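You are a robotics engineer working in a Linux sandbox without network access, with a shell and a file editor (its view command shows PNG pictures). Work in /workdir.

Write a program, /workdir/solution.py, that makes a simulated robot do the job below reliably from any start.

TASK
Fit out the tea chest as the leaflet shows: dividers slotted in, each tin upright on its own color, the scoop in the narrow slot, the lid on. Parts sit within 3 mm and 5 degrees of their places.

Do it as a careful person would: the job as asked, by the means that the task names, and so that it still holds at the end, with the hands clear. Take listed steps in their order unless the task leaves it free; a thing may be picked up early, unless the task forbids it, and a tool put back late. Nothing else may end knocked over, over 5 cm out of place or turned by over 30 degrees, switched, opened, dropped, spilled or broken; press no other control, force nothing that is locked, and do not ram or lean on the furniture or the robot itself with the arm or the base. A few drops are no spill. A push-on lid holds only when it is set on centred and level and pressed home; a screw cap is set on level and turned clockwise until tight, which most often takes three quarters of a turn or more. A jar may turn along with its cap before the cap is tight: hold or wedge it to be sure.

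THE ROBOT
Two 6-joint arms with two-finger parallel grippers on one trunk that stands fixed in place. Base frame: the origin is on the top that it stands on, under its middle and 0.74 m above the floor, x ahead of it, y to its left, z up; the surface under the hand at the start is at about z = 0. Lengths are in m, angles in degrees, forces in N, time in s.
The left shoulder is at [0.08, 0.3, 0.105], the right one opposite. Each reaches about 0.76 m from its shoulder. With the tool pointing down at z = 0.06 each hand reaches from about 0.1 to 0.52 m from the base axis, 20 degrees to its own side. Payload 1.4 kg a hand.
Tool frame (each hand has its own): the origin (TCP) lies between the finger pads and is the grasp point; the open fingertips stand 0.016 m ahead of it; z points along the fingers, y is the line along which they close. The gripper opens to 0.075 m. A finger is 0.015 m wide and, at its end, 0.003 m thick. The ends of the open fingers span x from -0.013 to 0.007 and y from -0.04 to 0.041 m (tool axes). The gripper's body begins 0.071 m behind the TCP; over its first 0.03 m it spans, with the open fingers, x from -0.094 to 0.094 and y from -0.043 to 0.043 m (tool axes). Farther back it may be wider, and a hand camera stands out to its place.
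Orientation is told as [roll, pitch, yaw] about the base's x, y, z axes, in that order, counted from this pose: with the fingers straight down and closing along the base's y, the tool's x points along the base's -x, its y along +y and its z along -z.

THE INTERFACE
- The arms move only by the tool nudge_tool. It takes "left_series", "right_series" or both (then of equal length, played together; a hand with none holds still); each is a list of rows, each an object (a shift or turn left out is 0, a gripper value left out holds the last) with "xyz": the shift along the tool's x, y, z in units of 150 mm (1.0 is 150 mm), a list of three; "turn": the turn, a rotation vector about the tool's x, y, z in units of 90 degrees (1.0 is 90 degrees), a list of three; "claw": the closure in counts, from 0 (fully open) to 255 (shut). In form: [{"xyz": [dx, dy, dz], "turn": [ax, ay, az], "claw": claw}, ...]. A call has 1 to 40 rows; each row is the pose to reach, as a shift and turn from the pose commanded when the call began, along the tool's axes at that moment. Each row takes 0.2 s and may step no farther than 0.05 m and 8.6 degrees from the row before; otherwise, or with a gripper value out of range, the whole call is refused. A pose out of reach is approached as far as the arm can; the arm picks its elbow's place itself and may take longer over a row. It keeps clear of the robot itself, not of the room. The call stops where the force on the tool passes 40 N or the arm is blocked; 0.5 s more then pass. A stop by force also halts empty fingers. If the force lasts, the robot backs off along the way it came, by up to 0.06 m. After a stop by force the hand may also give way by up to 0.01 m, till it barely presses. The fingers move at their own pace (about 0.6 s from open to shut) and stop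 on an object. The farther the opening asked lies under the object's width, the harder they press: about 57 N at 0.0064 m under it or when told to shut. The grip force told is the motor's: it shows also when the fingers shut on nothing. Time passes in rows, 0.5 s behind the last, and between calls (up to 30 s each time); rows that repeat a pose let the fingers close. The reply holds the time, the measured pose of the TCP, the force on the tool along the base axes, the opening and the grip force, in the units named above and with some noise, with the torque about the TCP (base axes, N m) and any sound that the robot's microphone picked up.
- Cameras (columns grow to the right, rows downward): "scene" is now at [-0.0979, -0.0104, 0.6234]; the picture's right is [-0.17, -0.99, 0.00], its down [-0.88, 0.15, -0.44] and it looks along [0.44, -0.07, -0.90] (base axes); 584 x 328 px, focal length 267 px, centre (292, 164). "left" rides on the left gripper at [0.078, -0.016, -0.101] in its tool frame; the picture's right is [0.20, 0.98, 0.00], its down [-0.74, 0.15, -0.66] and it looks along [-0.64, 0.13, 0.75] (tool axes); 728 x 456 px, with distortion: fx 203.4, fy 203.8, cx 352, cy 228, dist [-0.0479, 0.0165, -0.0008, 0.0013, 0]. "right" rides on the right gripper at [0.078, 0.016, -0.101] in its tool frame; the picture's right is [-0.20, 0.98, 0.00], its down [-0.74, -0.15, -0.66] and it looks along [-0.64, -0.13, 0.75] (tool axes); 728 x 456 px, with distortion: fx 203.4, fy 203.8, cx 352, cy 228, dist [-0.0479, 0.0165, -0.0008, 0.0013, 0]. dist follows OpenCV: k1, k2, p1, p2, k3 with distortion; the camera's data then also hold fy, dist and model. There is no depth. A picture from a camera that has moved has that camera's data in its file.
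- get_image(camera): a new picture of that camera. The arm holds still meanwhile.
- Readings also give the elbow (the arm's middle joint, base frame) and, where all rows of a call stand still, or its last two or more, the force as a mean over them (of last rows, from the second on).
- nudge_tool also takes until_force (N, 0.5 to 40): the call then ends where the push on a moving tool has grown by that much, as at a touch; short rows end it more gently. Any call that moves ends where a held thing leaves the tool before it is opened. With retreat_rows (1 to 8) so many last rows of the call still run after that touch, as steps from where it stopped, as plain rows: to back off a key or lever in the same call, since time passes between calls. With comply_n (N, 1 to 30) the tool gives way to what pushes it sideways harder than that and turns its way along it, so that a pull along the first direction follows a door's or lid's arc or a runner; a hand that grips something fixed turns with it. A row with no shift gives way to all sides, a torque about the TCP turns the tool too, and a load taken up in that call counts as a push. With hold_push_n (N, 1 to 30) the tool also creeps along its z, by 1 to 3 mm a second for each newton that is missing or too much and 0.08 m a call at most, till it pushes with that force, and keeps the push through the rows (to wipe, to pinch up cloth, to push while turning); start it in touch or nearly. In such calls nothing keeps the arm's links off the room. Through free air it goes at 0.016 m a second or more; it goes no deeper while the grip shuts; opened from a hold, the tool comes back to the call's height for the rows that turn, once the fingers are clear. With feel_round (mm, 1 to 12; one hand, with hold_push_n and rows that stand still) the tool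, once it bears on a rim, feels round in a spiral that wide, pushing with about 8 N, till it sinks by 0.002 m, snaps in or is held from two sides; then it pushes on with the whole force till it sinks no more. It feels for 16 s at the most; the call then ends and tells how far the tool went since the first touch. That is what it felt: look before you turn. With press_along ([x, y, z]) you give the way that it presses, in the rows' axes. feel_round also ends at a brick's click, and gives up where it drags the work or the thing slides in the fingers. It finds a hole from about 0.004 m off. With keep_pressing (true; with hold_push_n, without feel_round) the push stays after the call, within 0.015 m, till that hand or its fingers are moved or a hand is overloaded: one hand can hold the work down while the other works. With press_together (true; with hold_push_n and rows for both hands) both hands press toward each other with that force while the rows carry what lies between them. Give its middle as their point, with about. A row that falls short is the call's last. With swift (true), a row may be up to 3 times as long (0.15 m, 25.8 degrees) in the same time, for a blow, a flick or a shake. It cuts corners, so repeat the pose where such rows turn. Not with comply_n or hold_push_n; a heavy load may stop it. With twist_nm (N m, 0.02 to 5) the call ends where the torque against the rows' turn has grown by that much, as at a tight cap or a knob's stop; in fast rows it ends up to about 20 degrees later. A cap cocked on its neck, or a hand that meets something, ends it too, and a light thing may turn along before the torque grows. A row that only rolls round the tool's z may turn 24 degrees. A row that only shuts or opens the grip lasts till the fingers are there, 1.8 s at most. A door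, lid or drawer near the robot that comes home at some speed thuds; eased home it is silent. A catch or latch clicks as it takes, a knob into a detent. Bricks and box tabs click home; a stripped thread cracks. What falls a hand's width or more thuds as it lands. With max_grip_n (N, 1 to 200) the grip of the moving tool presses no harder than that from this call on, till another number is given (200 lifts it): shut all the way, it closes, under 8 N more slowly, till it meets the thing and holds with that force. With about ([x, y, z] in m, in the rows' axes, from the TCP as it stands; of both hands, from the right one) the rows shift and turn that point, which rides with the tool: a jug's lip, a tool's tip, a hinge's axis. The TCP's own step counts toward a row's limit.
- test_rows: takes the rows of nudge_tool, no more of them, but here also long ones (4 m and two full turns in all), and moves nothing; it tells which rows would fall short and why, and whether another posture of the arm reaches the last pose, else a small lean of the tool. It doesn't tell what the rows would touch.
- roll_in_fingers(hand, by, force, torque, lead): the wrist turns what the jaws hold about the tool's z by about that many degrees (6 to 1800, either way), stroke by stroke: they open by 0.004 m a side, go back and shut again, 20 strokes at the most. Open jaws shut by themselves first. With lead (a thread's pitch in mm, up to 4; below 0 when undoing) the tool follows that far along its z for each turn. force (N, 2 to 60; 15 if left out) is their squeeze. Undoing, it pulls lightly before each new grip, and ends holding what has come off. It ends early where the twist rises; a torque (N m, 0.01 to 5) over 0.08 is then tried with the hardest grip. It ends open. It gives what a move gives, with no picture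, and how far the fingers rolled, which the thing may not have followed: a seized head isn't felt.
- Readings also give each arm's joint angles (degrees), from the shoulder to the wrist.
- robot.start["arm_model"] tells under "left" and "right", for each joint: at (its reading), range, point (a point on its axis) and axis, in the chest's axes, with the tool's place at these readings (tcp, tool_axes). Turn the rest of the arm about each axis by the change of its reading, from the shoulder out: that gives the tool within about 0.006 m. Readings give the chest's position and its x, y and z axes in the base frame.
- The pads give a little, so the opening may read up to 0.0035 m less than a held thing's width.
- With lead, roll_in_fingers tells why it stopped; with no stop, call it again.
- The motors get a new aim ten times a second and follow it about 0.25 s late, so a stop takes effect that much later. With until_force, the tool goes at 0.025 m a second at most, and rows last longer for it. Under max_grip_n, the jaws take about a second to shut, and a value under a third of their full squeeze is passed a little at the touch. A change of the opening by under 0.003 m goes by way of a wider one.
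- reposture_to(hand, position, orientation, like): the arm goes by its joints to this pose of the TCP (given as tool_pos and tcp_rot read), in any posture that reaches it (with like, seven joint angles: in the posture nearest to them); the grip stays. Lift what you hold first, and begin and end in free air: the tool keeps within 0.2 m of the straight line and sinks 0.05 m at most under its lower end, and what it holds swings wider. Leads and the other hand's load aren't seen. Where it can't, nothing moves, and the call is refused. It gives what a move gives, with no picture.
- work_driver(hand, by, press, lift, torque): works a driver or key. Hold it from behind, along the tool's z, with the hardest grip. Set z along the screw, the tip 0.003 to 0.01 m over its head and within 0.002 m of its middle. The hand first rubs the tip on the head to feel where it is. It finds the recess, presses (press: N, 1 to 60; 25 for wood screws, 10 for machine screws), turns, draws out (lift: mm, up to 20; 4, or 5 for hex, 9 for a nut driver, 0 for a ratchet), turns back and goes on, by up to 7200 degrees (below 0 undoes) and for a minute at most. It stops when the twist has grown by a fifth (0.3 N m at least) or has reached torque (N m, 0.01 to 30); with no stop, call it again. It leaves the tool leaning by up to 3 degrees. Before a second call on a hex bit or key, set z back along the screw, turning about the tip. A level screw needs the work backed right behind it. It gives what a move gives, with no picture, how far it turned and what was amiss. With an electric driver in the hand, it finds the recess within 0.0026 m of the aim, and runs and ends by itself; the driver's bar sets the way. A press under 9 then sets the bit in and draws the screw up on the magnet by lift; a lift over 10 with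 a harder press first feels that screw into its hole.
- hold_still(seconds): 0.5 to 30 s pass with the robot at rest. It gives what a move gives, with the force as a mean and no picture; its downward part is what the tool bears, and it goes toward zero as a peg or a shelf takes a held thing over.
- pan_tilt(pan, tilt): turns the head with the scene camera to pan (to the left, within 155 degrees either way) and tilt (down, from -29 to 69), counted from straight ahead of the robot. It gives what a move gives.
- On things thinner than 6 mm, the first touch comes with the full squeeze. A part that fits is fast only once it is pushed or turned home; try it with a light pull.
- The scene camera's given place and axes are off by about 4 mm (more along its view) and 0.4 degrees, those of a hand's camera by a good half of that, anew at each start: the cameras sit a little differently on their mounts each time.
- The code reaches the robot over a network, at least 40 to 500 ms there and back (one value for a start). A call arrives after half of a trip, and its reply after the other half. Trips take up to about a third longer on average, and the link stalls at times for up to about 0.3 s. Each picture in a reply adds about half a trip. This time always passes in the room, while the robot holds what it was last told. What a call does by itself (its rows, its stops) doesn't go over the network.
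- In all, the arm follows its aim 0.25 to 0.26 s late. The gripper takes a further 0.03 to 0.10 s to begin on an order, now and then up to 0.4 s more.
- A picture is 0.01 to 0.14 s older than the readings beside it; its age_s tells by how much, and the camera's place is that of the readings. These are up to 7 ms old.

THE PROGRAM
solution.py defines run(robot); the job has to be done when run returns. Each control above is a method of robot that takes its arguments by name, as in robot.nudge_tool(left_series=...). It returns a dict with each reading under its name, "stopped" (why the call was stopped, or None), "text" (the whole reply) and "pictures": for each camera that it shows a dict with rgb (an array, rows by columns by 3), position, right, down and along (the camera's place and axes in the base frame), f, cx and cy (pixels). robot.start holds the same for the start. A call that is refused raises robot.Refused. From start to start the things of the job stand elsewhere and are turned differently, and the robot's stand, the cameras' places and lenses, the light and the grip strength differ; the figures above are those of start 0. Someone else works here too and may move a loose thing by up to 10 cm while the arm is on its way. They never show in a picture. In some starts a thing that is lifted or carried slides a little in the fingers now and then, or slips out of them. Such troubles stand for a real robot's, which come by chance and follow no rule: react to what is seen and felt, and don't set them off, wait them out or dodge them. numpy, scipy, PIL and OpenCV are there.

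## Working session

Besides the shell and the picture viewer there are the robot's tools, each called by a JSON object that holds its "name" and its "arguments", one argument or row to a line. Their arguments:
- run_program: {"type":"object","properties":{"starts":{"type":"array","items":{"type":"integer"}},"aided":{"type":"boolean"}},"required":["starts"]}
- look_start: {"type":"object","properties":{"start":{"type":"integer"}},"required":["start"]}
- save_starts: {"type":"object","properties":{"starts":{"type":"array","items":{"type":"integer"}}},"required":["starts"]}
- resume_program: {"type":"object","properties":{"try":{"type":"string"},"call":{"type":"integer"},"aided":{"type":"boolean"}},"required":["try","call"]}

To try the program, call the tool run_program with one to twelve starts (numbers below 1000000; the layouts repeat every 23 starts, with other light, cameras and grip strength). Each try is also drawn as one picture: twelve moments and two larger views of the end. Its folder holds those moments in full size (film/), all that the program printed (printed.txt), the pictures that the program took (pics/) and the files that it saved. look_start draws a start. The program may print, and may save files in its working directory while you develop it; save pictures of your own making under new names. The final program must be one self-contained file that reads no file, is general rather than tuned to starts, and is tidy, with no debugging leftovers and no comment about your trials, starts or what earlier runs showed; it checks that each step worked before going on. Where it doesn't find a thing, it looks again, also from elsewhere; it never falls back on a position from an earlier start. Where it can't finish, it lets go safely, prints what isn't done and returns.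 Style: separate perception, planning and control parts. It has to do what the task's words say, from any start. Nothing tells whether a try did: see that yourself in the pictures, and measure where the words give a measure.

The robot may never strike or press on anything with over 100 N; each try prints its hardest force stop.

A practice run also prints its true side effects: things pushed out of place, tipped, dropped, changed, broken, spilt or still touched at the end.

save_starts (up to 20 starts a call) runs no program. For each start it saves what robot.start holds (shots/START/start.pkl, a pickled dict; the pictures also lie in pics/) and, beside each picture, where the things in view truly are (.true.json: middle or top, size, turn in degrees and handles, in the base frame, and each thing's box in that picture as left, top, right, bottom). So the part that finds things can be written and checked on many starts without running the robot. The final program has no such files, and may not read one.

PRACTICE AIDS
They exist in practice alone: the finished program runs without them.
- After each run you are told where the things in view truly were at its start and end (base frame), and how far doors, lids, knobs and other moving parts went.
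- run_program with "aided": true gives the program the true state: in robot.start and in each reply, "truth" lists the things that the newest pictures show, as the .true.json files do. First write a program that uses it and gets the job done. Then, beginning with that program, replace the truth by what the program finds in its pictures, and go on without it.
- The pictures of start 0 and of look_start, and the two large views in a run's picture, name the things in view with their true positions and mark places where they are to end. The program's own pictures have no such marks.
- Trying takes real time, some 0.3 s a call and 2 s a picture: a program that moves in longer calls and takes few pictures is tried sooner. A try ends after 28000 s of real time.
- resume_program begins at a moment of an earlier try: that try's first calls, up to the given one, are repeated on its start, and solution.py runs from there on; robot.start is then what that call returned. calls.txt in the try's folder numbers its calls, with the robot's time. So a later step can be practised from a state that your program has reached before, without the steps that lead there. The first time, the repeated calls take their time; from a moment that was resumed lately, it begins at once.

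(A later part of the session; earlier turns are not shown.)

```bash
cd /workdir && cat src/2b_eyes.py src/3_planning.py
```

```text
TABLE_AREA = ((0.0, 0.72), (-0.78, 0.75))


def around(frame, reach):
    return [(middle - reach, middle + reach) for middle in frame[:2, 3]]


def merit(fit):
    return fit.points * fit.support ** 2


def stood_up(frame, height):
    """The upright pose on the table that keeps a thing's point at that height in place."""
    return upright(*carry(frame, height * Z)[:2], 0, yaw_of(frame))


class Eyes:
    """Takes pictures, finds the things in them and keeps the workplace up to date."""

    def __init__(self, robot, arms, workplace):
        self.robot, self.arms, self.workplace = robot, arms, workplace
        self.mounts = {}
        self.rough = set()      # things that only the scene camera has placed
        for arm in arms.values():
            self.find_mount(arm)

    def picture(self, camera):
        return View(self.robot.get_image(camera=camera)["pictures"][camera])

    def find_mount(self, arm):
        """Measures where the camera sits on the hand, by the open fingers in its picture."""
        view = View(self.robot.start["pictures"][arm.name])
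        view._relative = np.log(view.relative)
        fit = fit_shape(view, finger_shape(arm.side), arm.tool, [0.002] * 3 + [0.25 * DEG] * 3,
                        (8, 5, 3, 2, 1.5), view.pose)
        self.mounts[arm.side] = inverse(fit.pose if fit.support > 0.5 else arm.tool) @ view.pose

    def block_robot(self, view, skip=None):
        bodies = [np.vstack([circle(0.042, z, 12) for z in (0, 0.03)]),
                  np.vstack([circle(0.018, z, 12) for z in (0, 0.42)])]
        for arm in self.arms.values():
            if arm is not skip:
                bodies += arm.linkage.bodies(arm.joints, arm.width)
        view.blocked = view.covered(bodies, 1)

    def scene_view(self, pan):
        self.robot.pan_tilt(pan=pan, tilt=57)
        view = self.picture("scene")
        self.block_robot(view)
        return view

    def hand_view(self, arm):
        view = self.picture(arm.name)
        view.pose = arm.tool @ self.mounts[arm.side]
        view.block_hand(arm.tool, arm.width)
        return view

    def sightings(self, view, thing, area=TABLE_AREA, step=0.003, count=1, blocked=None, avoid=()):
        """The best scores of a thing's pattern, with their poses, where no other thing stands."""
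        taken = [(other.pose, other.blocks) for other in self.workplace.others(thing)
                 if other not in thing.contents and all(other is not arm.part for arm in self.arms.values())]
        return scan(view, thing.pattern, area, step, thing.yaws, count, blocked, taken + list(avoid))

    def find_leaflets(self, view):
        self.workplace.leaflets, avoid = [], []
        for _ in range(3):
            leaflet = Leaflet()
            score, leaflet.pose = scan(view, leaflet.pattern, ((0.3, 0.65), (-1.0, 1.1)), 0.005, leaflet.yaws,
                                       1, taken=avoid)[0]
            if score > 0.35:
                self.workplace.leaflets.append(leaflet)
                avoid.append((leaflet.pose, np.array([block(box(-0.4, 0.4, -0.42, 0.42, 0, 0.1))])))
        self.rough.update(self.workplace.leaflets)

    def hiding(self, view, thing):
        """The pixels in which a thing may be hidden by others."""
        eye, bodies = view.pose[:3, 3], []
        for other in self.workplace.others(thing):
            if other in thing.contents:
                if isinstance(other, Tin):
                    bodies.append(carry(other.pose, np.vstack([circle(TIN_RADIUS, z, 16) for z in (0.035, TIN_HEIGHT)])))
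            elif any(other is arm.part for arm in self.arms.values()):
                bodies += other.bodies(other.pose)
            elif np.linalg.norm(other.pose[:2, 3] - eye[:2]) < np.linalg.norm(thing.pose[:2, 3] - eye[:2]):
                bodies += other.bodies(other.pose)
        return view.covered(bodies, 3)

    def measure(self, view, thing, reach):
        """The best fit of a thing's shape, within a reach of the place where it is thought to be."""
        blocked, shape, spread = self.hiding(view, thing), thing.shape, [0.006] * 3 + [2 * DEG] * 3
        guesses = [thing.pose]
        if reach:
            for score, frame in self.sightings(view, thing, around(thing.pose, reach), 0.002, 5, blocked):
                if score > 0.5 * thing.sure:
                    guesses += [thing.alike(frame @ upright(yaw=yaw)) for yaw in thing.lookalikes]
        return max((fit_shape(view, shape, guess, spread, blocked=blocked) for guess in guesses), key=merit)

    def locate(self, arm, view, thing, reaches=(0.04, 0.13)):
        """Measures a thing that stands on the table, and with it the arm's errors.  Gives the
        thing's pose as seen, which is exact with respect to the hand."""
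        fit = Fit(thing.pose, 0, 0)
        for reach in reaches:
            fit = max(fit, self.measure(view, thing, reach), key=merit)
            if fit.support > 0.72:
                break
        if fit.support < thing.enough or fit.points < 20 or lean_of(fit.pose) > 9 * DEG:
            raise Lost(thing)
        seen = arm.learn_level(fit.pose, thing.level_errors)
        view.pose = arm.tool @ self.mounts[arm.side]
        if arm.part is not None:
            arm.part.pose = arm.tool @ arm.held
        frame = stood_up(seen, RIM)
        drift = frame[:3, 3] - thing.pose[:3, 3]
        if thing in self.rough and np.linalg.norm(drift) < 0.03:
            for other in self.rough:
                other.move_to(shifted(other.pose, 0.7 * drift))
        self.rough.discard(thing)
        thing.move_to(frame)
        return seen

    def check_neighbours(self, view, thing):
        """Looks whether the loose things near a thing still stand where they did."""
        for other in self.workplace.others(thing):
            near = np.linalg.norm(other.pose[:2, 3] - thing.pose[:2, 3]) < 0.25
            held = any(other is arm.part for arm in self.arms.values())
            if near and not held and self.workplace.holder(other) is other and not isinstance(other, Leaflet):
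                score, frame = self.sightings(view, other, around(other.pose, 0.12))[0]
                if score > other.sure and gap_between(frame, other.pose)[0] > 0.015:
                    other.move_to(other.alike(frame))

    def locate_held(self, arm, view):
        """Looks whether the part has slid in the fingers, and if so measures it anew."""
        part, chest = arm.part, self.workplace.chest
        walls = (chest.pose, chest.shape.solids)
        fit = fit_shape(view, part.shape, arm.tool @ arm.held, 0.05 * part.give, (1.5,), arm.tool, walls=walls)
        slid = max((fit_shape(view, part.shape, arm.tool @ arm.held, part.give, (4, 2.5, 1.5, 1.5), arm.tool,
                              np.array([x, 0, z, 0, pitch, 0]), walls=walls) for x, z, pitch in
                    SLIDES[:1 if fit.support > 0.7 else None]), key=merit)
        if slid.support > fit.support + 0.07:
            fit, arm.held = slid, inverse(arm.tool) @ slid.pose
        if fit.support < 0.35:
            raise Setback(f"the {part.name} can't be seen in the fingers")
        part.pose = arm.tool @ arm.held


SLIDES = [(0, 0, 0)] + [(x, z, pitch * DEG) for x, z, pitch in
                        ((0, 0.005, 0), (0, 0, 7), (0, 0, -7), (0.005, 0, 0), (-0.005, 0, 0), (0, -0.004, 0),
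                         (0, 0.005, 7), (0, 0.005, -7), (0, 0.01, 0), (0, 0, 14), (0, 0, -14))]

# ======================================================================================
# Planning
# ======================================================================================

PICK_RISE = 0.04      # a hand looks at a part from this far above its grip
RELEASE = 0.005       # the fingers open by this much to let go in the chest
RELAY_COST = 2.5

Leg = namedtuple("Leg", "side grip start end")
Grasp = namedtuple("Grasp", "cost tool")


class Linkage:
    """Kinematics of the left (side 1) or right (side -1) arm.  Its joints are the swing, the
    shoulder, the elbow, and the wrist's pitch, yaw and roll; arrays hold one posture a row."""

    UPPER, FORE, CRANK, LINK = 0.264, 0.25224, 13.76 * DEG, 0.074
    TIP = np.array([0.044, 0, 0.1664])
    LOW, HIGH = np.radians([[-135, -80, 28, -88, -88, -118], [135, 110, 165, 88, 88, 118]])

    def __init__(self, side):
        self.side = side
        self.base = np.array([0.06, 0.3 * side, 0.105])
        self.parked = self.aloft(128 * DEG * side)

    @staticmethod
    def aloft(swing):
        """A posture in which the arm can swing over everything on the table."""
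        return np.r_[swing, np.radians([24, 54, 72, 0, 0])]

    def skeleton(self, joints):
        """The places of shoulder, elbow, wrist and the hand's root."""
        swing, shoulder, elbow, pitch = joints.T[:4, :, None]
        out = np.cos(swing) * X + np.sin(swing) * Y
        places = [self.base + 0.02 * out]
        for length, angle in ((self.UPPER, shoulder), (self.FORE, shoulder + elbow - self.CRANK),
                              (self.LINK, shoulder + elbow + pitch)):
            places.append(places[-1] + length * (np.sin(angle) * out + np.cos(angle) * Z))
        return places

    def tools(self, joints):
        wrist = np.column_stack([joints[:, 1:4].sum(1), joints[:, 4:]])
        rotation = (Rotation.from_euler("z", joints[:, :1]) * Rotation.from_euler("YXZ", wrist)).as_matrix()
        tools = np.tile(np.eye(4), (len(joints), 1, 1))
        tools[:, :3, :3] = rotation
        tools[:, :3, 3] = self.skeleton(joints)[3] + rotation @ self.TIP
        return tools

    def postures(self, tools):
        root = tools[:, :3, 3] - tools[:, :3, :3] @ self.TIP - self.base
        swing = np.arctan2(root[:, 1], root[:, 0])
        wrist = turn(-swing[:, None] * Z) @ tools[:, :3, :3]
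        slope = np.arctan2(wrist[:, 0, 2], wrist[:, 2, 2]) % (2 * np.pi)
        out = np.hypot(root[:, 0], root[:, 1]) - 0.02 - self.LINK * np.sin(slope)
        up = root[:, 2] - self.LINK * np.cos(slope)
        bend = np.arccos(np.clip((out ** 2 + up ** 2 - self.UPPER ** 2 - self.FORE ** 2)
                                 / (2 * self.UPPER * self.FORE), -1, 1))
        shoulder = np.arctan2(out, up) - np.arctan2(self.FORE * np.sin(bend),
                                                    self.UPPER + self.FORE * np.cos(bend))
        elbow = bend + self.CRANK
        return np.column_stack([swing, shoulder, elbow, slope - shoulder - elbow,
                                -np.arcsin(np.clip(wrist[:, 1, 2], -1, 1)),
                                np.arctan2(wrist[:, 1, 0], wrist[:, 1, 1])])

    def tool(self, joints):
        return self.tools(joints[None])[0]

    def posture(self, tool):
        return self.postures(tool[None])[0]

    def bodies(self, joints, opening):
        """The corner points of convex bodies that enclose the arm."""
        places = [self.base - 0.06 * Z] + [place[0] for place in self.skeleton(joints[None])]
        ball = np.vstack([circle(0.044, 0, 8), circle(0.03, 0.034, 6), circle(0.03, -0.034, 6)])
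        hand = finger_pieces(opening) + [corners(solid) for solid in (HAND_BODY, HAND_MOTOR, HAND_CAMERA)]
        return ([np.vstack([a + ball, b + ball]) for a, b in zip(places, places[1:])]
                + [carry(self.tool(joints), points) for points in hand])

    def leeway(self, joints):
        """How far the joints stay from the ends of their ranges."""
        return np.minimum(joints - self.LOW, self.HIGH - joints).min(-1)

    def raised(self, joints, height):
        """The posture with the tool that much higher, pitched outward if it has to be."""
        tools = np.tile(shifted(self.tool(joints), height * Z), (20, 1, 1))
        axis = np.sin(joints[0]) * X - np.cos(joints[0]) * Y
        tools[:, :3, :3] = turn(np.arange(20)[:, None] * 3 * DEG * axis) @ tools[:, :3, :3]
        options = self.postures(tools)
        fine = self.leeway(options) > min(5 * DEG, self.leeway(joints) - DEG)
        return options[fine.argmax()] if fine.any() else joints - [0, height / 0.5, 0, 0, 0, 0]


def distance_to(obstacles, points):
    """How far points are from the nearest block (up to 0.1).  An obstacle is a pose with blocks."""
    flat = points.reshape(-1, 3)
    result = np.full(len(flat), 0.1)
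    for frame, blocks in obstacles:
        local = carry(inverse(frame), flat)
        near = np.flatnonzero(((local > (blocks[:, :3] - blocks[:, 3:6]).min(0) - 0.07)
                               & (local < (blocks[:, :3] + blocks[:, 3:6]).max(0) + 0.07)).all(1))
        excess = np.abs(local[near, None] - blocks[:, :3]) - blocks[:, 3:6]
        flank = excess[..., :2] + blocks[:, 6:]
        flank = np.linalg.norm(np.maximum(flank, 0), axis=-1) + np.minimum(flank.max(-1), 0) - blocks[:, 6]
        gap = np.hypot(np.maximum(flank, 0), np.maximum(excess[..., 2], 0))
        gap += np.minimum(np.maximum(flank, excess[..., 2]), 0)
        result[near] = np.minimum(result[near], gap.min(1))
    return result.reshape(points.shape[:-1])


def spread_over(tools, points):
    """Points of the tool frame at each of several tool poses."""
    return points @ tools[:, :3, :3].transpose(0, 2, 1) + tools[:, None, :3, 3]


def arm_balls(linkage, joints):
    """Points along the upper arm, and along the forearm and wrist."""
    shoulder, elbow, wrist, root = (place[:, None] for place in linkage.skeleton(joints))
    shares = np.linspace(0, 1, 9)[:, None]
    return shoulder + shares * (elbow - shoulder), np.hstack([elbow + shares * (wrist - elbow), root])


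def clearances(linkage, joints, opening, obstacles, load=None):
    """For each posture, the free room round the fingers and round the rest of the arm.  A load
    (points in the tool frame) counts with the fingers."""
    tools = linkage.tools(joints)
    obstacles = obstacles + TRUNK
    fingers = finger_points(opening)
    fingers = spread_over(tools, fingers if load is None else np.vstack([fingers, load]))
    body = spread_over(tools, HAND_POINTS)
    upper, fore = arm_balls(linkage, joints)
    to_upper = np.linalg.norm(body[:, :, None] - upper[:, None], axis=-1).min((1, 2)) - ARM_RADIUS
    return distance_to(obstacles, fingers).min(1), np.min(
        [distance_to(obstacles, body).min(1), body[..., 2].min(1) - 0.02, to_upper,
         distance_to(obstacles, fore).min(1) - ARM_RADIUS], 0)


def grasp_options(linkage, frame, turns, grips, opening, rise, obstacles):
    """For each grip, the cheapest way to hold a part at a pose and to come and go from above.
    The part looks the same after each of the turns.  A way that can't be taken costs infinity."""
    tools = np.array([frame @ upright(yaw=yaw) for yaw in turns])[:, None] @ grips
    low = tools.reshape(-1, 4, 4)
    high = low.copy()
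    high[:, 2, 3] += rise
    joints = linkage.postures(np.vstack([low, high])).reshape(2, -1, 6)
    leeway = linkage.leeway(joints).min(0)
    cost = np.full(len(low), np.inf)
    fine = np.flatnonzero(leeway > 2.5 * DEG)
    if len(fine):
        fingers, body = (room.reshape(2, -1).min(0) for room in
                         clearances(linkage, joints[:, fine].reshape(-1, 6), opening, obstacles))
        cost[fine] = np.where((fingers < 0.0005) | (body < 0.003), np.inf,
                              4 * ramp(leeway[fine], 11 * DEG, 2.5 * DEG) ** 2
                              + 4 * ramp(fingers, 0.009, 0) ** 2 + 5 * ramp(body, 0.03, 0) ** 2
                              + 0.1 * joints[0, fine, 5] ** 2 + 0.5 * joints[0, fine, 4] ** 2
                              + ramp(joints[0, fine, 2], 60 * DEG, 30 * DEG))
    cost = cost.reshape(len(turns), len(grips))
    return [Grasp(cost[best, i], tools[best, i]) for i, best in enumerate(cost.argmin(0))]


class Planner:
    """Chooses arms, grips and paths among the things of a workplace."""

    def __init__(self, workplace):
        self.workplace = workplace
        self.linkages = {side: Linkage(side) for side in (1, -1)}

    def table_options(self, side, part, frame, grips=None):
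        """The ways to take a part from, or set it down at, a place outside the chest."""
        return grasp_options(self.linkages[side], frame, part.turns, part.grips if grips is None else grips,
                             part.opening, PICK_RISE, self.workplace.obstacles(part))

    def seat_options(self, side, part, grips=None):
        """The ways to set a part into its place in the chest."""
        return grasp_options(self.linkages[side], self.workplace.chest.pose @ part.seat, part.turns,
                             part.grips if grips is None else grips, part.width + RELEASE,
                             part.depth + 0.012, self.workplace.obstacles(part))

    @staticmethod
    def best_leg(part, starts, ends, end):
        cost, side, i = min((starts[side][i].cost + ends[side][i].cost + part.grip_costs[i], side, i)
                            for side in starts for i in range(len(part.grips)))
        return cost, Leg(side, part.grips[i], starts[side][i].tool, end)

    def next_leg(self, part, free_spots):
        """The next move of a part: to the chest (its end is then None), or first to one of the
        free spots on the table, to be taken anew.  Gives None if there is no way."""
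        starts = {side: self.table_options(side, part, part.pose) for side in self.linkages}
        ends = {side: self.seat_options(side, part) for side in self.linkages}
        least, leg = self.best_leg(part, starts, ends, None)
        if least > RELAY_COST:
            for spot in free_spots():
                here = {side: self.table_options(side, part, spot) for side in self.linkages}
                first, candidate = self.best_leg(part, starts, here, spot)
                cost = first + self.best_leg(part, here, ends, None)[0] + RELAY_COST
                if cost < least:
                    least, leg = cost, candidate
        return leg if np.isfinite(least) else None

    def path(self, side, start, goal, opening, load=None, skip=None):
        """Postures that lead from start to goal, no higher than it takes to stay clear."""
        linkage, obstacles = self.linkages[side], self.workplace.obstacles(skip) + CLUTTER
        best = -np.inf, None
        for height, arch in ((0, 0), (0.025, 0), (0.05, 0), (0.05, 8), (0.08, 0), (0.08, 10),
                             (0.12, 10), (0.12, 22), (0.16, 30)):
            a, b = (linkage.raised(end, height) if height else end for end in (start, goal))
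            lift = np.array([0, -arch * DEG, 0, 0, 0, 0])
            joints = paced(linkage, [start, a, 0.75 * a + 0.25 * b + lift, 0.25 * a + 0.75 * b + lift, b, goal],
                           0.012)
            room = np.minimum(*clearances(linkage, joints, opening, obstacles, load))
            places = linkage.tools(joints)[:, :3, 3]
            wanted = np.min([room[end] - 0.002 + 0.3 * np.linalg.norm(places - places[end], axis=1)
                             for end in (0, -1)], 0)
            merit = (room - np.minimum(wanted, 0.022)).min() - (linkage.leeway(joints).min() < 0)
            best = max(best, (merit, joints), key=lambda option: option[0])
            if merit >= 0:
                break
        return best[1]


def paced(linkage, postures, stride):
    """Postures along a chain of postures, a stride apart or less, that start and end gently."""
    postures = np.asarray(postures)
    marks = np.linspace(0, len(postures) - 1, max(80, 4 * len(postures)))
    dense = np.column_stack([np.interp(marks, np.arange(len(postures)), joint) for joint in postures.T])
    travel = np.linalg.norm(np.diff(linkage.tools(dense)[:, :3, 3], axis=0), axis=1) / stride
    change = np.diff(dense, axis=0)
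    turning = np.abs(np.column_stack([change[:, 0], change[:, 1:4].sum(1), change[:, 4:]])).sum(1) / (8 * DEG)
    effort = np.r_[0, np.cumsum(np.max([travel, turning, np.abs(change).max(1) / (8 * DEG)], 0) + 1e-9)]
    steps = np.r_[0, 0.5, np.ones(max(0, int(np.ceil(effort[-1] - 1)))), 0.5]
    shares = np.cumsum(steps) / steps.sum()
    return np.column_stack([np.interp(shares * effort[-1], effort, joint) for joint in dense.T])
```

```bash
cd /workdir && cat src/4_control.py src/5_job.py dev/debug.py dev/lib.py dev/ov.py dev/p.sh dev/harness.py
```

```text
# ======================================================================================
# Control
# ======================================================================================


class Setback(Exception):
    """A step didn't go as it should."""


class Lost(Setback):
    """A thing isn't where it was thought to be."""

    def __init__(self, thing):
        super().__init__(f"the {thing.name} isn't where it was")
        self.thing = thing


class Arm:
    """Moves one arm.  Its readings are corrected by joint offsets, which the pictures of level
    things reveal; its aim runs ahead of the readings by a lag, which friction causes."""

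    FRICTION = np.radians([0.18, 0.5, 0.5, 0.5, 0.45, 0.6])
    SLACK = np.radians([0.9, 1.2, 1.0, 1.6, 1.6, 2.2])
    OPEN = 0.075

    def __init__(self, robot, side):
        self.robot, self.side, self.name = robot, side, "left" if side > 0 else "right"
        self.linkage = Linkage(side)
        self.offsets, self.lag = np.zeros(6), np.zeros(6)
        self.doubt = np.diag(np.radians([1, 1, 1, 2, 2, 2]) ** 2)
        self.heading = np.ones(6)
        self.part = self.held = None      # what it holds, and that part's pose in the tool frame
        self.note(robot.start)
        self.aim, self.aim_known = self.reading, False

    @property
    def joints(self):
        return self.reading + self.offsets

    @property
    def tool(self):
        return self.linkage.tool(self.joints)

    def note(self, reply):
        rotation = Rotation.from_euler("xyz", reply[self.name + "_tcp_rot"], degrees=True).as_matrix()
        self.reading = self.linkage.posture(pose(rotation @ TOOL_DOWN, reply[self.name + "_tool_pos"]))
        self.width = reply[self.name + "_width"]

    def learn_level(self, frame, errors):
        """Refines the offsets from the pose at which a thing that stands on the table was seen.
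        The errors are those of its height and its lean.  Gives the corrected pose."""
        in_tool = inverse(self.tool) @ frame

        def misfit(joints):
            seen = self.linkage.tool(joints) @ in_tool
            return np.r_[seen[2, 3], seen[:2, 2]]

        now = misfit(self.joints)
        slopes = np.array([misfit(self.joints + 1e-4 * unit) - now for unit in np.eye(6)]).T / 1e-4
        self.doubt += np.diag(np.radians([0, 0.1, 0.1, 0.2, 0.2, 0.1]) ** 2)
        noise = np.diag(np.square([errors[0], errors[1], errors[1]]))
        gain = self.doubt @ slopes.T @ np.linalg.inv(slopes @ self.doubt @ slopes.T + noise)
        self.offsets = self.offsets - gain @ now
        self.doubt -= gain @ slopes @ self.doubt
        return self.tool @ in_tool

    def regain_aim(self):
        """Gives the arm an aim in absolute terms, from which its later steps count."""
        joints = self.linkage.raised(self.reading, 0.01)
        tool = self.linkage.tool(joints)
        angles = Rotation.from_matrix(tool[:3, :3] @ TOOL_DOWN).as_euler("xyz", degrees=True)
        try:
            self.note(self.robot.reposture_to(hand=self.name, position=tool[:3, 3].tolist(),
                                              orientation=angles.tolist()))
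            self.aim = joints
        except self.robot.Refused:
            self.aim = self.reading
        self.aim_known = True

    def send(self, aims, opening=None, **options):
        """Runs through aims for the joints, one a row."""
        for first in range(0, len(aims), 40):
            chunk = np.asarray(aims[first:first + 40])
            steps = inverse(self.linkage.tool(self.aim)) @ self.linkage.tools(chunk)
            rows = [{"xyz": (step[:3, 3] / 0.15).tolist(), "turn": (turn_of(step) / (90 * DEG)).tolist()}
                    for step in steps]
            if opening is not None:
                rows[0]["claw"] = int(np.clip(round(255 * (1 - opening / self.OPEN)), 0, 255))
            reply = self.robot.nudge_tool(**{self.name + "_series": rows}, **options)
            self.note(reply)
            self.aim = chunk[-1]
            if reply["stopped"] or "out of reach" in reply["text"]:
                self.aim, self.aim_known = self.reading, "is now the measured" in reply["text"]
                self.lag = np.zeros(6)
                if "until_force" not in options or not reply["stopped"]:
                    raise Setback(f"the {self.name} arm was stopped: {reply['stopped'] or 'out of reach'}")
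                print("   touch:", reply["stopped"])
                break
        if self.part is not None and self.width < self.part.width - 0.004:
            raise Setback(f"the {self.part.name} slipped out")

    def aim_for(self, joints):
        return joints - self.offsets + self.lag

    def set_fingers(self, opening):
        self.send([self.aim] * 2, opening)

    def follow(self, path, opening=None):
        """Goes along postures in free air, and closes in on the last."""
        goal = self.linkage.tool(path[-1])
        self.heading = np.sign(path[-1] - self.linkage.raised(path[-1], 0.012))
        self.heading[[0, 4, 5]] = 1, 1, 1
        self.lag = self.heading * self.FRICTION
        self.close_in(goal, [self.aim_for(joints) for joints in path[1:-1]], opening)

    def close_in(self, goal, lead=(), opening=None):
        """Comes down to a pose with each joint from the same side as before, so that friction
        and play leave the same error each time, and that error is allowed for."""
        joints = self.linkage.posture(goal)
        aim = self.aim_for(joints)
        rise = np.abs(self.linkage.raised(joints, 0.008) - joints)
        back = -self.heading * np.maximum(rise, self.SLACK)
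        rows = paced(self.linkage, [self.aim, *[row + back for row in lead], aim + back],
                     0.03 if self.part else 0.042)[1:]
        self.send([*rows, *[aim + share * back for share in (1, 0.5, 0.2, 0, 0, 0)]], opening)
        self.lag = self.aim - self.reading

    def glide(self, goal, stride=0.008, opening=None, **options):
        """Goes straight to a pose; joints that turn back are helped over their friction."""
        start = self.linkage.tool(self.aim + self.offsets - self.lag)
        joints = self.linkage.postures(np.array([blend(start, goal, share) for share in np.linspace(0, 1, 9)]))
        joints = paced(self.linkage, joints, stride)
        aims = []
        for before, after in zip(joints, joints[1:]):
            turning = (after - before) * self.heading < -0.04 * DEG
            self.heading = np.where(turning, -self.heading, self.heading)
            self.lag = self.lag + 2 * turning * self.heading * self.FRICTION
            aims.append(self.aim_for(after))
        self.send(aims + aims[-1:], opening, **options)


# ======================================================================================
# The job
# ======================================================================================

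CARRY_HEIGHT = 0.085      # of a part's foot, when it comes over the chest


def stray(points, a, b):
    """How far points of a thing lie apart at two of its poses: sideways and in height."""
    gaps = carry(a, points) - carry(b, points)
    return np.linalg.norm(gaps[:, :2], axis=1).max(), np.abs(gaps[:, 2]).max()


class Job:
    def __init__(self, robot):
        self.robot, self.workplace = robot, Workplace()
        self.arms = {side: Arm(robot, side) for side in (1, -1)}
        self.planner = Planner(self.workplace)
        self.eyes = Eyes(robot, self.arms, self.workplace)

    # ---- getting about

    def travel(self, arm, joints, opening=None):
        self.park(self.arms[-arm.side])
        self.go(arm, joints, opening)

    def go(self, arm, joints, opening=None):
        if not arm.aim_known:
            arm.regain_aim()
        linkage, start, end = arm.linkage, arm.joints, joints
        lead, tail = [], []
        if start[0] * arm.side > 100 * DEG:
            start = linkage.aloft(end[0])
            lead = paced(linkage, [arm.joints, start], 0.012)
        if end[0] * arm.side > 100 * DEG:
            end = linkage.aloft(start[0])
            tail = paced(linkage, [end, joints], 0.012)
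        load = None if arm.part is None else arm.part.outline(arm.held)
        path = self.planner.path(arm.side, start, end, max(arm.width, opening or 0), load, arm.part)
        arm.follow([*lead, *path, *tail], opening)

    def park(self, arm):
        if np.abs(arm.joints - arm.linkage.parked).max() > 8 * DEG:
            self.go(arm, arm.linkage.parked)

    # ---- finding things

    def survey(self, things):
        """Finds things with the scene camera."""
        for arm in self.arms.values():
            self.park(arm)
        best = {thing: (0, None) for thing in things}
        for thing in things:
            thing.move_to(None)
        for pan in (0, 25, -25):
            view = self.eyes.scene_view(pan)
            if not self.workplace.leaflets:
                self.eyes.find_leaflets(view)
            for thing in things:
                if best[thing][0] < thing.sure:
                    best[thing] = max(best[thing], self.eyes.sightings(view, thing)[0], key=lambda s: s[0])
                    thing.move_to(best[thing][1])
                    self.eyes.rough.add(thing)
            if all(best[thing][0] >= thing.sure for thing in things):
                break
        print({t.name: round(best[t][0], 2) for t in things})

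    def free_spots(self, part):
        if isinstance(part, Divider):
            return []
        obstacles, spots = self.workplace.obstacles(part) + TRUNK, []
        for x, y, _ in grid(np.arange(0.12, 0.47, 0.05), np.arange(-0.3, 0.12, 0.05), [0]):
            for yaw in [0] if isinstance(part, Tin) else np.radians(range(0, 360, 45)):
                if distance_to(obstacles, part.outline(upright(x, y, 0, yaw))).min() > 0.02:
                    spots.append(upright(x, y, 0, yaw))
        return spots[::max(1, len(spots) // 40)]

    # ---- handling

    def look_at(self, arm, part, reaches=(0.04, 0.13)):
        view = self.eyes.hand_view(arm)
        holder = self.workplace.holder(part)
        seen = self.eyes.locate(arm, view, holder, reaches)
        if holder is not part:
            fit = fit_shape(view, part.shape, seen @ holder.contents[part],
                            [0.002, 0.001, 0.0001, DEG, 0.05 * DEG, DEG], (3, 2, 1.5, 1.5))
            if fit.support < 0.4:
                raise Lost(part)
            seen = fit.pose
            part.pose = shifted(stood_up(seen, DIVIDER_HEIGHT), part.pose[2, 3] * Z)
        return view, seen

    def pick(self, arm, part, leg):
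        before = part.pose
        self.travel(arm, arm.linkage.posture(shifted(leg.start, PICK_RISE * Z)), part.opening)
        view, _ = self.look_at(arm, part)
        self.eyes.check_neighbours(view, self.workplace.holder(part))
        grasp = self.planner.table_options(arm.side, part, part.pose, leg.grip[None])[0]
        if gap_between(before, part.pose)[0] > 0.03 or not np.isfinite(grasp.cost):
            return False
        grip = inverse(part.pose) @ grasp.tool
        arm.close_in(shifted(grasp.tool, 0.024 * Z))
        self.look_at(arm, part, (0, 0.04))
        tips = finger_points(part.opening)[:16]
        if stray(tips, arm.tool, part.pose @ grip)[0] > 0.003:
            arm.close_in(shifted(part.pose @ grip, 0.024 * Z))
        arm.glide(part.pose @ grip)
        print("  at grip", np.round(np.array(stray(tips, arm.tool, part.pose @ grip)) * 1000, 1))
        arm.set_fingers(0)
        print("  width", arm.width)
        if not part.width - 0.004 < arm.width < part.width + 0.003:
            raise Setback(f"the fingers missed the {part.name}")
        _, seen = self.look_at(arm, part, (0, 0.04))
        arm.part, arm.held = part, inverse(arm.tool) @ seen
        d = arm.held @ grip
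        print("  held vs plan", (d[:3, 3] * 1000).round(2), np.degrees(turn_of(d)).round(2))
        self.workplace.holder(part).contents.pop(part, None)
        arm.glide(shifted(arm.tool, 0.03 * Z))
        return True

    def let_go(self, arm, opening, rise):
        part, arm.part = arm.part, None
        arm.set_fingers(opening)
        arm.glide(shifted(arm.tool, rise * Z))

    def set_down(self, arm, part, spot):
        grasp = self.planner.table_options(arm.side, part, spot, inverse(arm.held)[None])[0]
        self.travel(arm, arm.linkage.posture(shifted(grasp.tool, PICK_RISE * Z)))
        arm.glide(shifted(grasp.tool, -0.004 * Z))
        part.pose = spot
        self.let_go(arm, part.opening, PICK_RISE)

    def sight(self, arm, reaches=(0,0.04, 0.13)):
        """The chest as the hand sees it, with the part in the fingers measured anew."""
        view = self.eyes.hand_view(arm)
        self.eyes.locate_held(arm, view)
        return self.eyes.locate(arm, view, self.workplace.chest, reaches)

    def seat(self, arm, part):
        chest, foot = self.workplace.chest, part.outline(upright())
        foot = foot[foot[:, 2] < 0.001]
        for _ in range(3):
            grasp = self.planner.seat_options(arm.side, part, inverse(arm.held)[None])[0]
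            print("  seat cost", grasp.cost)
            seat, before = inverse(chest.pose) @ grasp.tool @ arm.held, chest.pose
            self.travel(arm, arm.linkage.raised(arm.linkage.posture(grasp.tool), CARRY_HEIGHT - FLOOR))
            seen = self.sight(arm, (0.04, 0.13))
            if stray(foot, before @ seat, chest.pose @ seat)[0] < 0.015:
                break

        def goal(height):
            return seen @ shifted(seat, height * Z) @ inverse(arm.held)

        def report(tag, height):
            e = inverse(seat) @ inverse(seen) @ part.pose
            print("  ", tag, (e[:3, 3] * 1000 - [0, 0, height * 1000]).round(2), np.degrees(turn_of(e)).round(2))

        entry = part.depth + 0.005
        if not isinstance(part, Divider):
            arm.close_in(arm.linkage.tool(arm.linkage.raised(arm.linkage.posture(goal(0)), CARRY_HEIGHT - FLOOR - 0.008)))
        for _ in range(5):
            arm.close_in(goal(entry))
            seen = self.sight(arm)
            report("entry", entry)
            if stray(foot, part.pose, seen @ seat)[0] < part.play:
                break
        arm.glide(goal(part.depth - 0.008), 0.004)
        seen = self.sight(arm)
        report("in", part.depth - 0.008)
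        arm.glide(goal(-0.006), 0.005, until_force=15)
        seen = self.sight(arm)
        report("down", 0)
        if stray(foot, part.pose, seen @ seat)[1] > 0.003:
            raise Setback(f"the {part.name} didn't go in")
        chest.contents[part] = part.seat
        chest.move_to(chest.pose)
        self.let_go(arm, part.width + RELEASE if isinstance(part, (Tin, Scoop)) else part.opening, 0.045)

    def fit_in(self, part):
        for _ in range(5):
            leg = self.planner.next_leg(part, lambda: self.free_spots(part))
            arm = self.arms[leg.side]
            print(part.name, arm.name, "relay" if leg.end is not None else "")
            if not self.pick(arm, part, leg):
                continue
            if leg.end is None:
                return self.seat(arm, part)
            self.set_down(arm, part, leg.end)

    def run(self):
        w = self.workplace
        self.survey([w.chest, w.lid, w.rest, *w.tins, w.scoop])
        for part in w.parts[:-1]:
            self.fit_in(part)
        for arm in self.arms.values():
            self.park(arm)


def run(robot):
    Job(robot).run()
"""dev wrapper: runs the src program with logging and overlays"""
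import lib, time, traceback, os, pickle
from lib import *
from harness import Spy
def go(robot, main=None):
    spy=Spy(robot); os.makedirs('ov',exist_ok=True); t0=time.time()
    pic0=Eyes.picture
    def picture(self,camera):
        p=self.robot.get_image(camera=camera)['pictures'][camera]; v=View(p); v.pic=p; v.cam=camera; v.name=f'{spy._n:03d}'; v.items=[]; return v
    Eyes.picture=picture
    last={}
    hv0=Eyes.hand_view
    def hand_view(self,arm):
        v=hv0(self,arm); rs=[o.robot for o in (self,*self.arms.values())]
        for o in (self,*self.arms.values()): o.robot=None
        pickle.dump((self,arm.side,{k:x for k,x in v.pic.items() if k!='rgb'}),open(f'ov/{v.name}.pkl','wb'))
        for o in (self,*self.arms.values()): o.robot=spy
        return v
    Eyes.hand_view=hand_view
    def flush():
        v=last.pop('v',None)
        if v is not None and v.items:
            cv2.imwrite(f'ov/{v.name}.jpg',overlay(v,v.items,2,blocked=v.blocked),[1,88])
    def add(v,shape,T):
        if last.get('v') is not v: flush()
        last['v']=v; v.items.append((shape,T))
    m0=Eyes.measure
    def measure(self,view,thing,reach):
        f=m0(self,view,thing,reach); add(view,thing.shape,f.pose@np.eye(4)); view.items[-1]=(thing.shape,inverse(view.pose)@f.pose)
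        d=inverse(thing.pose)@f.pose
        print(f'    [{view.name}] {thing.name} r{reach} sup {f.support:.2f} n {f.points} d',(d[:3,3]*1000).round(1),np.degrees(turn_of(d)).round(1)); return f
    Eyes.measure=measure
    f0=lib.fit_shape
    state={}
    def fit_shape_(view,shape,*a,**k):
        f=f0(view,shape,*a,**k); state.setdefault('fits',[]).append(f); return f
    lib.fit_shape=fit_shape_
    h0=Eyes.locate_held
    def locate_held(self,arm,view,*a,**k):
        old=arm.held; state['fits']=[]
        try: return h0(self,arm,view,*a,**k)
        finally:
            f=max(state['fits'][1:],key=merit); add(view,arm.part.shape,inverse(view.pose)@arm.tool@arm.held); d=(inverse(arm.tool)@f.pose)@inverse(old)
            print(f'    [{view.name}] held {"same" if arm.held is old else "SLID"} {state["fits"][0].support:.2f} / {f.support:.2f} n {f.points} tries {len(state["fits"])} d',(d[:3,3]*1000).round(1),np.degrees(turn_of(d)).round(1))
    Eyes.locate_held=locate_held
    ov0=overlay
    def flush():
        v=last.pop('v',None)
        if v is not None and v.items:
            cv2.imwrite(f'ov/{v.name}.jpg',ov0(v,[(s,v.pose@T) for s,T in v.items],2),[1,88])
    try: (main or lib.run)(spy)
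    except Exception: traceback.print_exc(file=sys.stdout)
    flush(); print('real time',round(time.time()-t0))
"""dev: load the src parts as one module namespace"""
import glob, sys, types, pickle, json
sys.path.insert(0,'/workdir/dev')
def source(): return '\n'.join(open(f).read() for f in sorted(glob.glob('/workdir/src/*.py')))
_ns={}
for _f in sorted(glob.glob('/workdir/src/*.py')): exec(compile(open(_f).read(),_f,'exec'),globals())
from harness import load
np.set_printoptions(precision=3,suppress=True,linewidth=200)
def read_pose(r,h): return pose(Rotation.from_euler('xyz',r[h+'_tcp_rot'],degrees=True).as_matrix()@TOOL_DOWN,r[h+'_tool_pos'])
def true_pose(t): return upright(t['centre'][0],t['centre'][1],t['foot_top_z'][0],t['yaw']*DEG)
def run_views(d):
    L=load(d); fs=[f for f in sorted(glob.glob(d+'/pics/*.png'),key=lambda f:int(f.split('/')[-1].split('_')[0])) if not f.split('/')[-1].startswith('000_')]
    out=[]; last=None; i=0
    for n,name,kw,r in L:
        if name=='note': continue
        if 'left_tool_pos' in r: last=r
        if name=='get_image':
            c=kw['camera']; p=dict(r['pictures'][c]); p['rgb']=cv2.imread(fs[i])[:,:,::-1].copy(); v=View(p); v.name=fs[i].split('/')[-1][:-4]; v.cam=c; v.state=last; v.truth=r.get('truth'); v.pic=p; v.n=n
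            if c!='scene': v.tool=read_pose(last,c); v.block_hand(v.tool,last[c+'_width'])
            out.append(v); i+=1
    return out
def overlay(v,items,scale=2,crop=None,blocked=None,gamma=1.0):
    im=(255*(v.pic['rgb'][:,:,::-1]/255.)**gamma).astype(np.uint8); im=cv2.resize(im,None,fx=scale,fy=scale,interpolation=cv2.INTER_CUBIC)
    b=v.blocked if blocked is None else blocked
    cs,_=cv2.findContours(cv2.resize(b,im.shape[1::-1],interpolation=cv2.INTER_NEAREST),cv2.RETR_LIST,cv2.CHAIN_APPROX_SIMPLE); cv2.drawContours(im,cs,-1,(255,128,0),1)
    allp=[]
    for shape,T in items:
        e=shape.edges[~hidden_by(shape.solids,shape.edges[:,:3],carry(inverse(T),v.pose[:3,3]))]; e=np.vstack([e,lump_outlines(v,shape,T)]); e=e[v.shows(carry(T,e[:,:3]),b)]
        if not len(e): continue
        f,n,c=match_edges(v,e,T,1.5); u=v.pixels(carry(T,e[:,:3])); r=((u-f)*n).sum(1); allp.append(u)
        for p,x,k in zip(u,r,c):
            x0,y0=((p+0.5)*scale-0.5).round().astype(int); cv2.circle(im,(int(x0),int(y0)),1,(0,255,0) if abs(x)<0.7 and k>0.03 else (0,0,255),-1)
    if crop and allp:
        u=np.vstack(allp); c=(u.min(0)+u.max(0))/2; x0=int(np.clip(c[0]-crop[0]/2,0,v.size[0]-crop[0])*scale); y0=int(np.clip(c[1]-crop[1]/2,0,v.size[1]-crop[1])*scale); im=im[y0:y0+int(crop[1]*scale),x0:x0+int(crop[0]*scale)]
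    elif crop: im=im[:int(crop[1]*scale),:int(crop[0]*scale)]
    im=im[::-1,::-1].copy() if v.cam!='scene' else im.copy()
    cv2.putText(im,v.name,(4,14),0,0.5,(0,255,255)); return im
def tile(ims,cols,out):
    ims=list(ims)
    while len(ims)%cols: ims.append(np.zeros_like(ims[0]))
    cv2.imwrite(out,np.vstack([np.hstack(ims[i:i+cols]) for i in range(0,len(ims),cols)]))
def shot(i,c):
    s=pickle.load(open(f'/workdir/shots/{i}/start.pkl','rb')); v=View(s['pictures'][c]); v.pic=s['pictures'][c]; v.cam=c; v.name=f'{i}{c}'; v.state=s
    v.truth=json.load(open(f'/workdir/shots/{i}/pics/000_{c}.true.json'))['things']
    if c!='scene': v.tool=read_pose(s,c)
    return v
def multi(v,shape,guess,spread,n=12,seed=0,**kw):
    rng=np.random.default_rng(seed); best=None
    for k in range(n):
        f=fit_shape(v,shape,guess,spread,start=rng.normal(size=6)*np.array(spread)*0.6*(k>0),**kw)
        if best is None or f.points>best.points: best=f
    return best
def all_things(i):
    out=[]
    for c in ('scene','left','right'):
        for t in json.load(open(f'/workdir/shots/{i}/pics/000_{c}.true.json'))['things']:
            if not any(u['name']==t['name'] and u['centre']==t['centre'] for u in out): out.append(t)
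    return out
def fill_truth(w,things):
    names={'tea chest':w.chest,'tea scoop':w.scoop,'tea chest lid':w.lid}
    for t in w.tins: names[t.name.replace(' tin',' tea tin')]=t
    for t in things:
        if t['name'] in names: names[t['name']].move_to(true_pose(t))
        if t['name']=='long divider': w.rest.move_to(true_pose(t)@inverse(upright(0,REST_PITCH,REST_TOP)))
        if t['name']=='leaflet' and abs(t['centre'][1])<0.4 and not w.leaflets: w.leaflets=[Leaflet()]; w.leaflets[0].pose=upright(t['centre'][0]-0.0965,t['centre'][1])

def replay(run,n):
    """eyes, arm, view as they were when hand picture n was taken"""
    d=glob.glob(f'/workdir/runs/{run}*')[0]
    eyes,side,p=pickle.load(open(f'{d}/ov/{n:03d}.pkl','rb')); arm=eyes.arms[side]
    p['rgb']=cv2.imread(glob.glob(f'{d}/pics/{n:03d}_*.png')[0])[:,:,::-1].copy()
    for a,b in zip(eyes.workplace.parts,Workplace().parts):
        for k,x in b.__dict__.items():
            if k not in('pose','contents'): setattr(a,k,x)
    v=View(p); v.pic=p; v.cam=arm.name; v.name=f'{run}:{n}'; v.pose=arm.tool@eyes.mounts[side]; v.block_hand(arm.tool,arm.width)
    return eyes,arm,v
import sys,glob,cv2,numpy as np
d=sys.argv[1]; names=sys.argv[2].split(','); cols=int(sys.argv[3]) if len(sys.argv)>3 else 2; sc=float(sys.argv[4]) if len(sys.argv)>4 else .6
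crop=[int(x) for x in sys.argv[5].split(',')] if len(sys.argv)>5 else None
ims=[]
for n in names:
    im=cv2.imread(glob.glob(f'/workdir/runs/{d}*/ov/{int(n):03d}.jpg')[0])
    if crop: im=im[crop[1]:crop[3],crop[0]:crop[2]].copy(); cv2.putText(im,n,(4,20),0,.7,(0,255,255),2)
    ims.append(cv2.resize(im,None,fx=sc,fy=sc,interpolation=cv2.INTER_AREA))
while len(ims)%cols: ims.append(ims[0]*0)
cv2.imwrite('/workdir/view/a.png',np.vstack([np.hstack(ims[i:i+cols]) for i in range(0,len(ims),cols)]))
#!/bin/bash
# compact print of runs: p.sh PREFIX [grep -v pattern]
for d in /workdir/runs/$1*; do echo "== $d"; grep -Ev "${2:-^    \[.*(r0 sup 0\.[789]|held same)}" $d/printed.txt | cut -c1-170; done
import pickle, time, numpy as np
class Spy:
    """Wraps the robot and records every call."""
    def __init__(s,robot):
        s._r=robot; s.start=robot.start; s.Refused=robot.Refused
        s._f=open('log.pkl','wb'); s._n=0; s._dump('start',{},robot.start)
    def _dump(s,name,kw,r):
        r=dict(r); r['pictures']={c:{k:v for k,v in p.items() if k!='rgb'} for c,p in r.get('pictures',{}).items()}
        pickle.dump((s._n,name,kw,r),s._f); s._f.flush()
    def note(s,tag,data):
        pickle.dump((s._n,'note',tag,data),s._f); s._f.flush()
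    def __getattr__(s,name):
        f=getattr(s._r,name)
        def g(**kw):
            s._n+=1
            r=f(**kw); s._dump(name,kw,r); return r
        return g
def load(d):
    out=[]
    with open(d+'/log.pkl','rb') as f:
        while True:
            try: out.append(pickle.load(f))
            except EOFError: return out
```

View /workdir/start0/pics/000_scene.png

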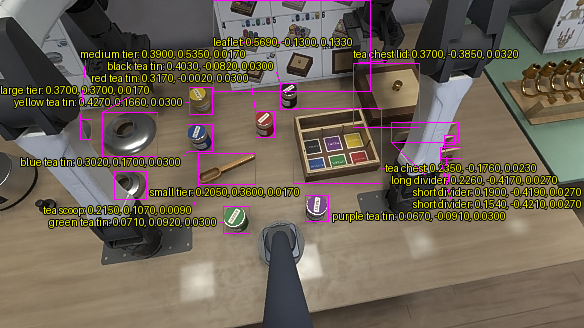

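```bash
cd /workdir && ls runs && ls runs/013*/ && dev/p.sh 013 | head -80; cat shots/0/pics/000_scene.true.json | head -c 2500
```

```text
003_start8
004_start8
005_start8
006_start8
007_start8
008_start0
008_start1
009_start23
009_start24
009_start25
009_start26
009_start27
009_start28
009_start29
009_start30
009_start31
009_start32
009_start33
009_start34
010_start35
010_start36
010_start37
010_start38
010_start39
010_start40
010_start41
010_start42
010_start43
010_start44
010_start45
011_start8
012_start3
012_start8
013_start3
014_start3
calls.txt
film
film.png
log.pkl
ov
pics
printed.txt
solution.py
== /workdir/runs/013_start3
{'chest': 1.08, 'lid': 1.09, 'divider rest': 0.94, 'blue tin': 0.93, 'green tin': 0.95, 'red tin': 0.91, 'black tin': 0.82, 'purple tin': 0.92, 'yellow tin': 0.88, 'scoop
long divider right 
    [012] divider rest r0.04 sup 0.77 n 417 d [-12.2   3.2   3.1] [-1.6  2.  -4.7]
    [014] divider rest r0 sup 0.22 n 123 d [ 2.6 -0.7  4.1] [-3.7  1.1  0.1]
    [014] divider rest r0.04 sup 0.77 n 401 d [ 2.3 -9.   0.1] [-1.1 -0.5 -0.1]
  at grip [0.7 0.2]
  width 0.0043
  held vs plan [-0.05 -0.21 -0.43] [-0.33 -0.16 -0.21]
  seat cost 0.11383360225501649
    [021] chest r0.04 sup 0.86 n 875 d [-3.7  4.9 -2.6] [ 0.8 -0.4 -5.5]
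   entry [ 0.22 -0.39 -0.08] [ 0.03 -0.05 -0.06]
   entry [-0.57  0.48 -0.18] [0.03 0.14 0.17]
   entry [-0.43 -0.53  1.22] [ 0.01 -0.01 -0.11]
   entry [ 0.65 -0.19 -0.8 ] [ 0.16 -0.03 -0.15]
   entry [-0.13  0.9   0.09] [ 0.1  -0.09 -0.02]
    [033] held SLID 0.66 / 0.95 n 77 tries 13 d [-2.4  0.1 -1. ] [-0.  2.  0.]
   in [ 3.01 -0.84  0.62] [-0.24 -3.49 -0.01]
   touch: stopped in row 6 (right hand): the force on the tool changed by as much as was asked; the commanded pose now lies on the row's line, as far along as the tool go
    [035] held SLID 0.11 / 0.93 n 76 tries 13 d [ 0.6  0.  -1.5] [ 0.  10.9  0. ]
   down [ 9.05 -0.72 20.17] [ -0.47 -12.7   -0.04]
Traceback (most recent call last):
  File "/workdir/dev/debug.py", line 51, in go
    try: (main or lib.run)(spy)
         ~~~~~~~~~~~~~~~~~^^^^^
  File "/workdir/src/5_job.py", line 202, in run
    Job(robot).run()
    ~~~~~~~~~~~~~~^^
  File "/workdir/src/5_job.py", line 196, in run
    self.fit_in(part)
    ~~~~~~~~~~~^^^^^^
  File "/workdir/src/5_job.py", line 189, in fit_in
    return self.seat(arm, part)
           ~~~~~~~~~^^^^^^^^^^^
  File "/workdir/src/5_job.py", line 176, in seat
    raise Setback(f"the {part.name} didn't go in")
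lib.Setback: the long divider didn't go in
real time 50
{"time_s": 0.0, "things": [{"name": "tea chest", "centre": [0.235, -0.176, 0.023], "size": [0.19, 0.177, 0.046], "yaw": 91.0, "tilt": 0, "foot_top_z": [0.0, 0.046], "box": [293, 108, 381, 183]}, {"name": "long divider", "centre": [0.226, -0.417, 0.027], "size": [0.172, 0.005, 0.038], "yaw": -87.0, "tilt": 0, "foot_top_z": [0.008, 0.046], "box": [391, 122, 458, 142]}, {"name": "short divider", "centre": [0.19, -0.419, 0.027], "size": [0.115, 0.005, 0.038], "yaw": -87.0, "tilt": 0, "foot_top_z": [0.008, 0.046], "box": [444, 135, 454, 144]}, {"name": "short divider", "centre": [0.154, -0.421, 0.027], "size": [0.115, 0.005, 0.038], "yaw": -87.0, "tilt": 0, "foot_top_z": [0.008, 0.046], "box": [440, 147, 461, 158]}, {"name": "red tea tin", "centre": [0.317, -0.002, 0.03], "size": [0.047, 0.047, 0.06], "yaw": -50.0, "tilt": 0, "foot_top_z": [0.0, 0.06], "box": [255, 111, 274, 137]}, {"name": "green tea tin", "centre": [0.071, 0.092, 0.03], "size": [0.047, 0.047, 0.06], "yaw": -37.0, "tilt": 0, "foot_top_z": [0.0, 0.06], "box": [223, 206, 249, 233]}, {"name": "blue tea tin", "centre": [0.302, 0.17, 0.03], "size": [0.047, 0.047, 0.06], "yaw": -17.0, "tilt": 0, "foot_top_z": [0.0, 0.06], "box": [187, 124, 212, 151]}, {"name": "yellow tea tin", "centre": [0.427, 0.166, 0.03], "size": [0.047, 0.047, 0.06], "yaw": 22.0, "tilt": 0, "foot_top_z": [0.0, 0.06], "box": [189, 87, 212, 114]}, {"name": "purple tea tin", "centre": [0.067, -0.091, 0.03], "size": [0.047, 0.047, 0.06], "yaw": 161.0, "tilt": 0, "foot_top_z": [0.0, 0.06], "box": [305, 195, 328, 221]}, {"name": "black tea tin", "centre": [0.403, -0.082, 0.03], "size": [0.047, 0.047, 0.06], "yaw": 121.0, "tilt": 0, "foot_top_z": [0.0, 0.06], "box": [280, 83, 297, 109]}, {"name":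 "tea scoop", "centre": [0.215, 0.107, 0.009], "size": [0.15, 0.03, 0.018], "yaw": 108.0, "tilt": 0, "foot_top_z": [0.0, 0.018], "box": [198, 153, 255, 184]}, {"name": "tea chest lid", "centre": [0.37, -0.385, 0.032], "size": [0.19, 0.177, 0.064], "yaw": -90.0, "tilt": 0, "foot_top_z": [0.0, 0.064], "box": [353, 63, 419, 127]}, {"name": "large tier", "centre": [0.37, 0.37, 0.017], "size": [0.144, 0.144, 0.033], "yaw": -90.0, "tilt": 0, "foot_top_z": [0.0, 0.033], "box": [102, 112, 157, 156]}, {"name": "small tier", "centre": [0.205, 0.36, 0.017], "size": [0.09, 0.09, 0.033], "yaw": -90.0, "tilt": 0, "foot_top_z": [0.0, 0.033], "box": [114, 171, 146, 199]}, {"name": "leaflet", "centre": [0.569, -0.13, 0.133], "size": [0.42, 0.193, 0.265], "yaw"
```

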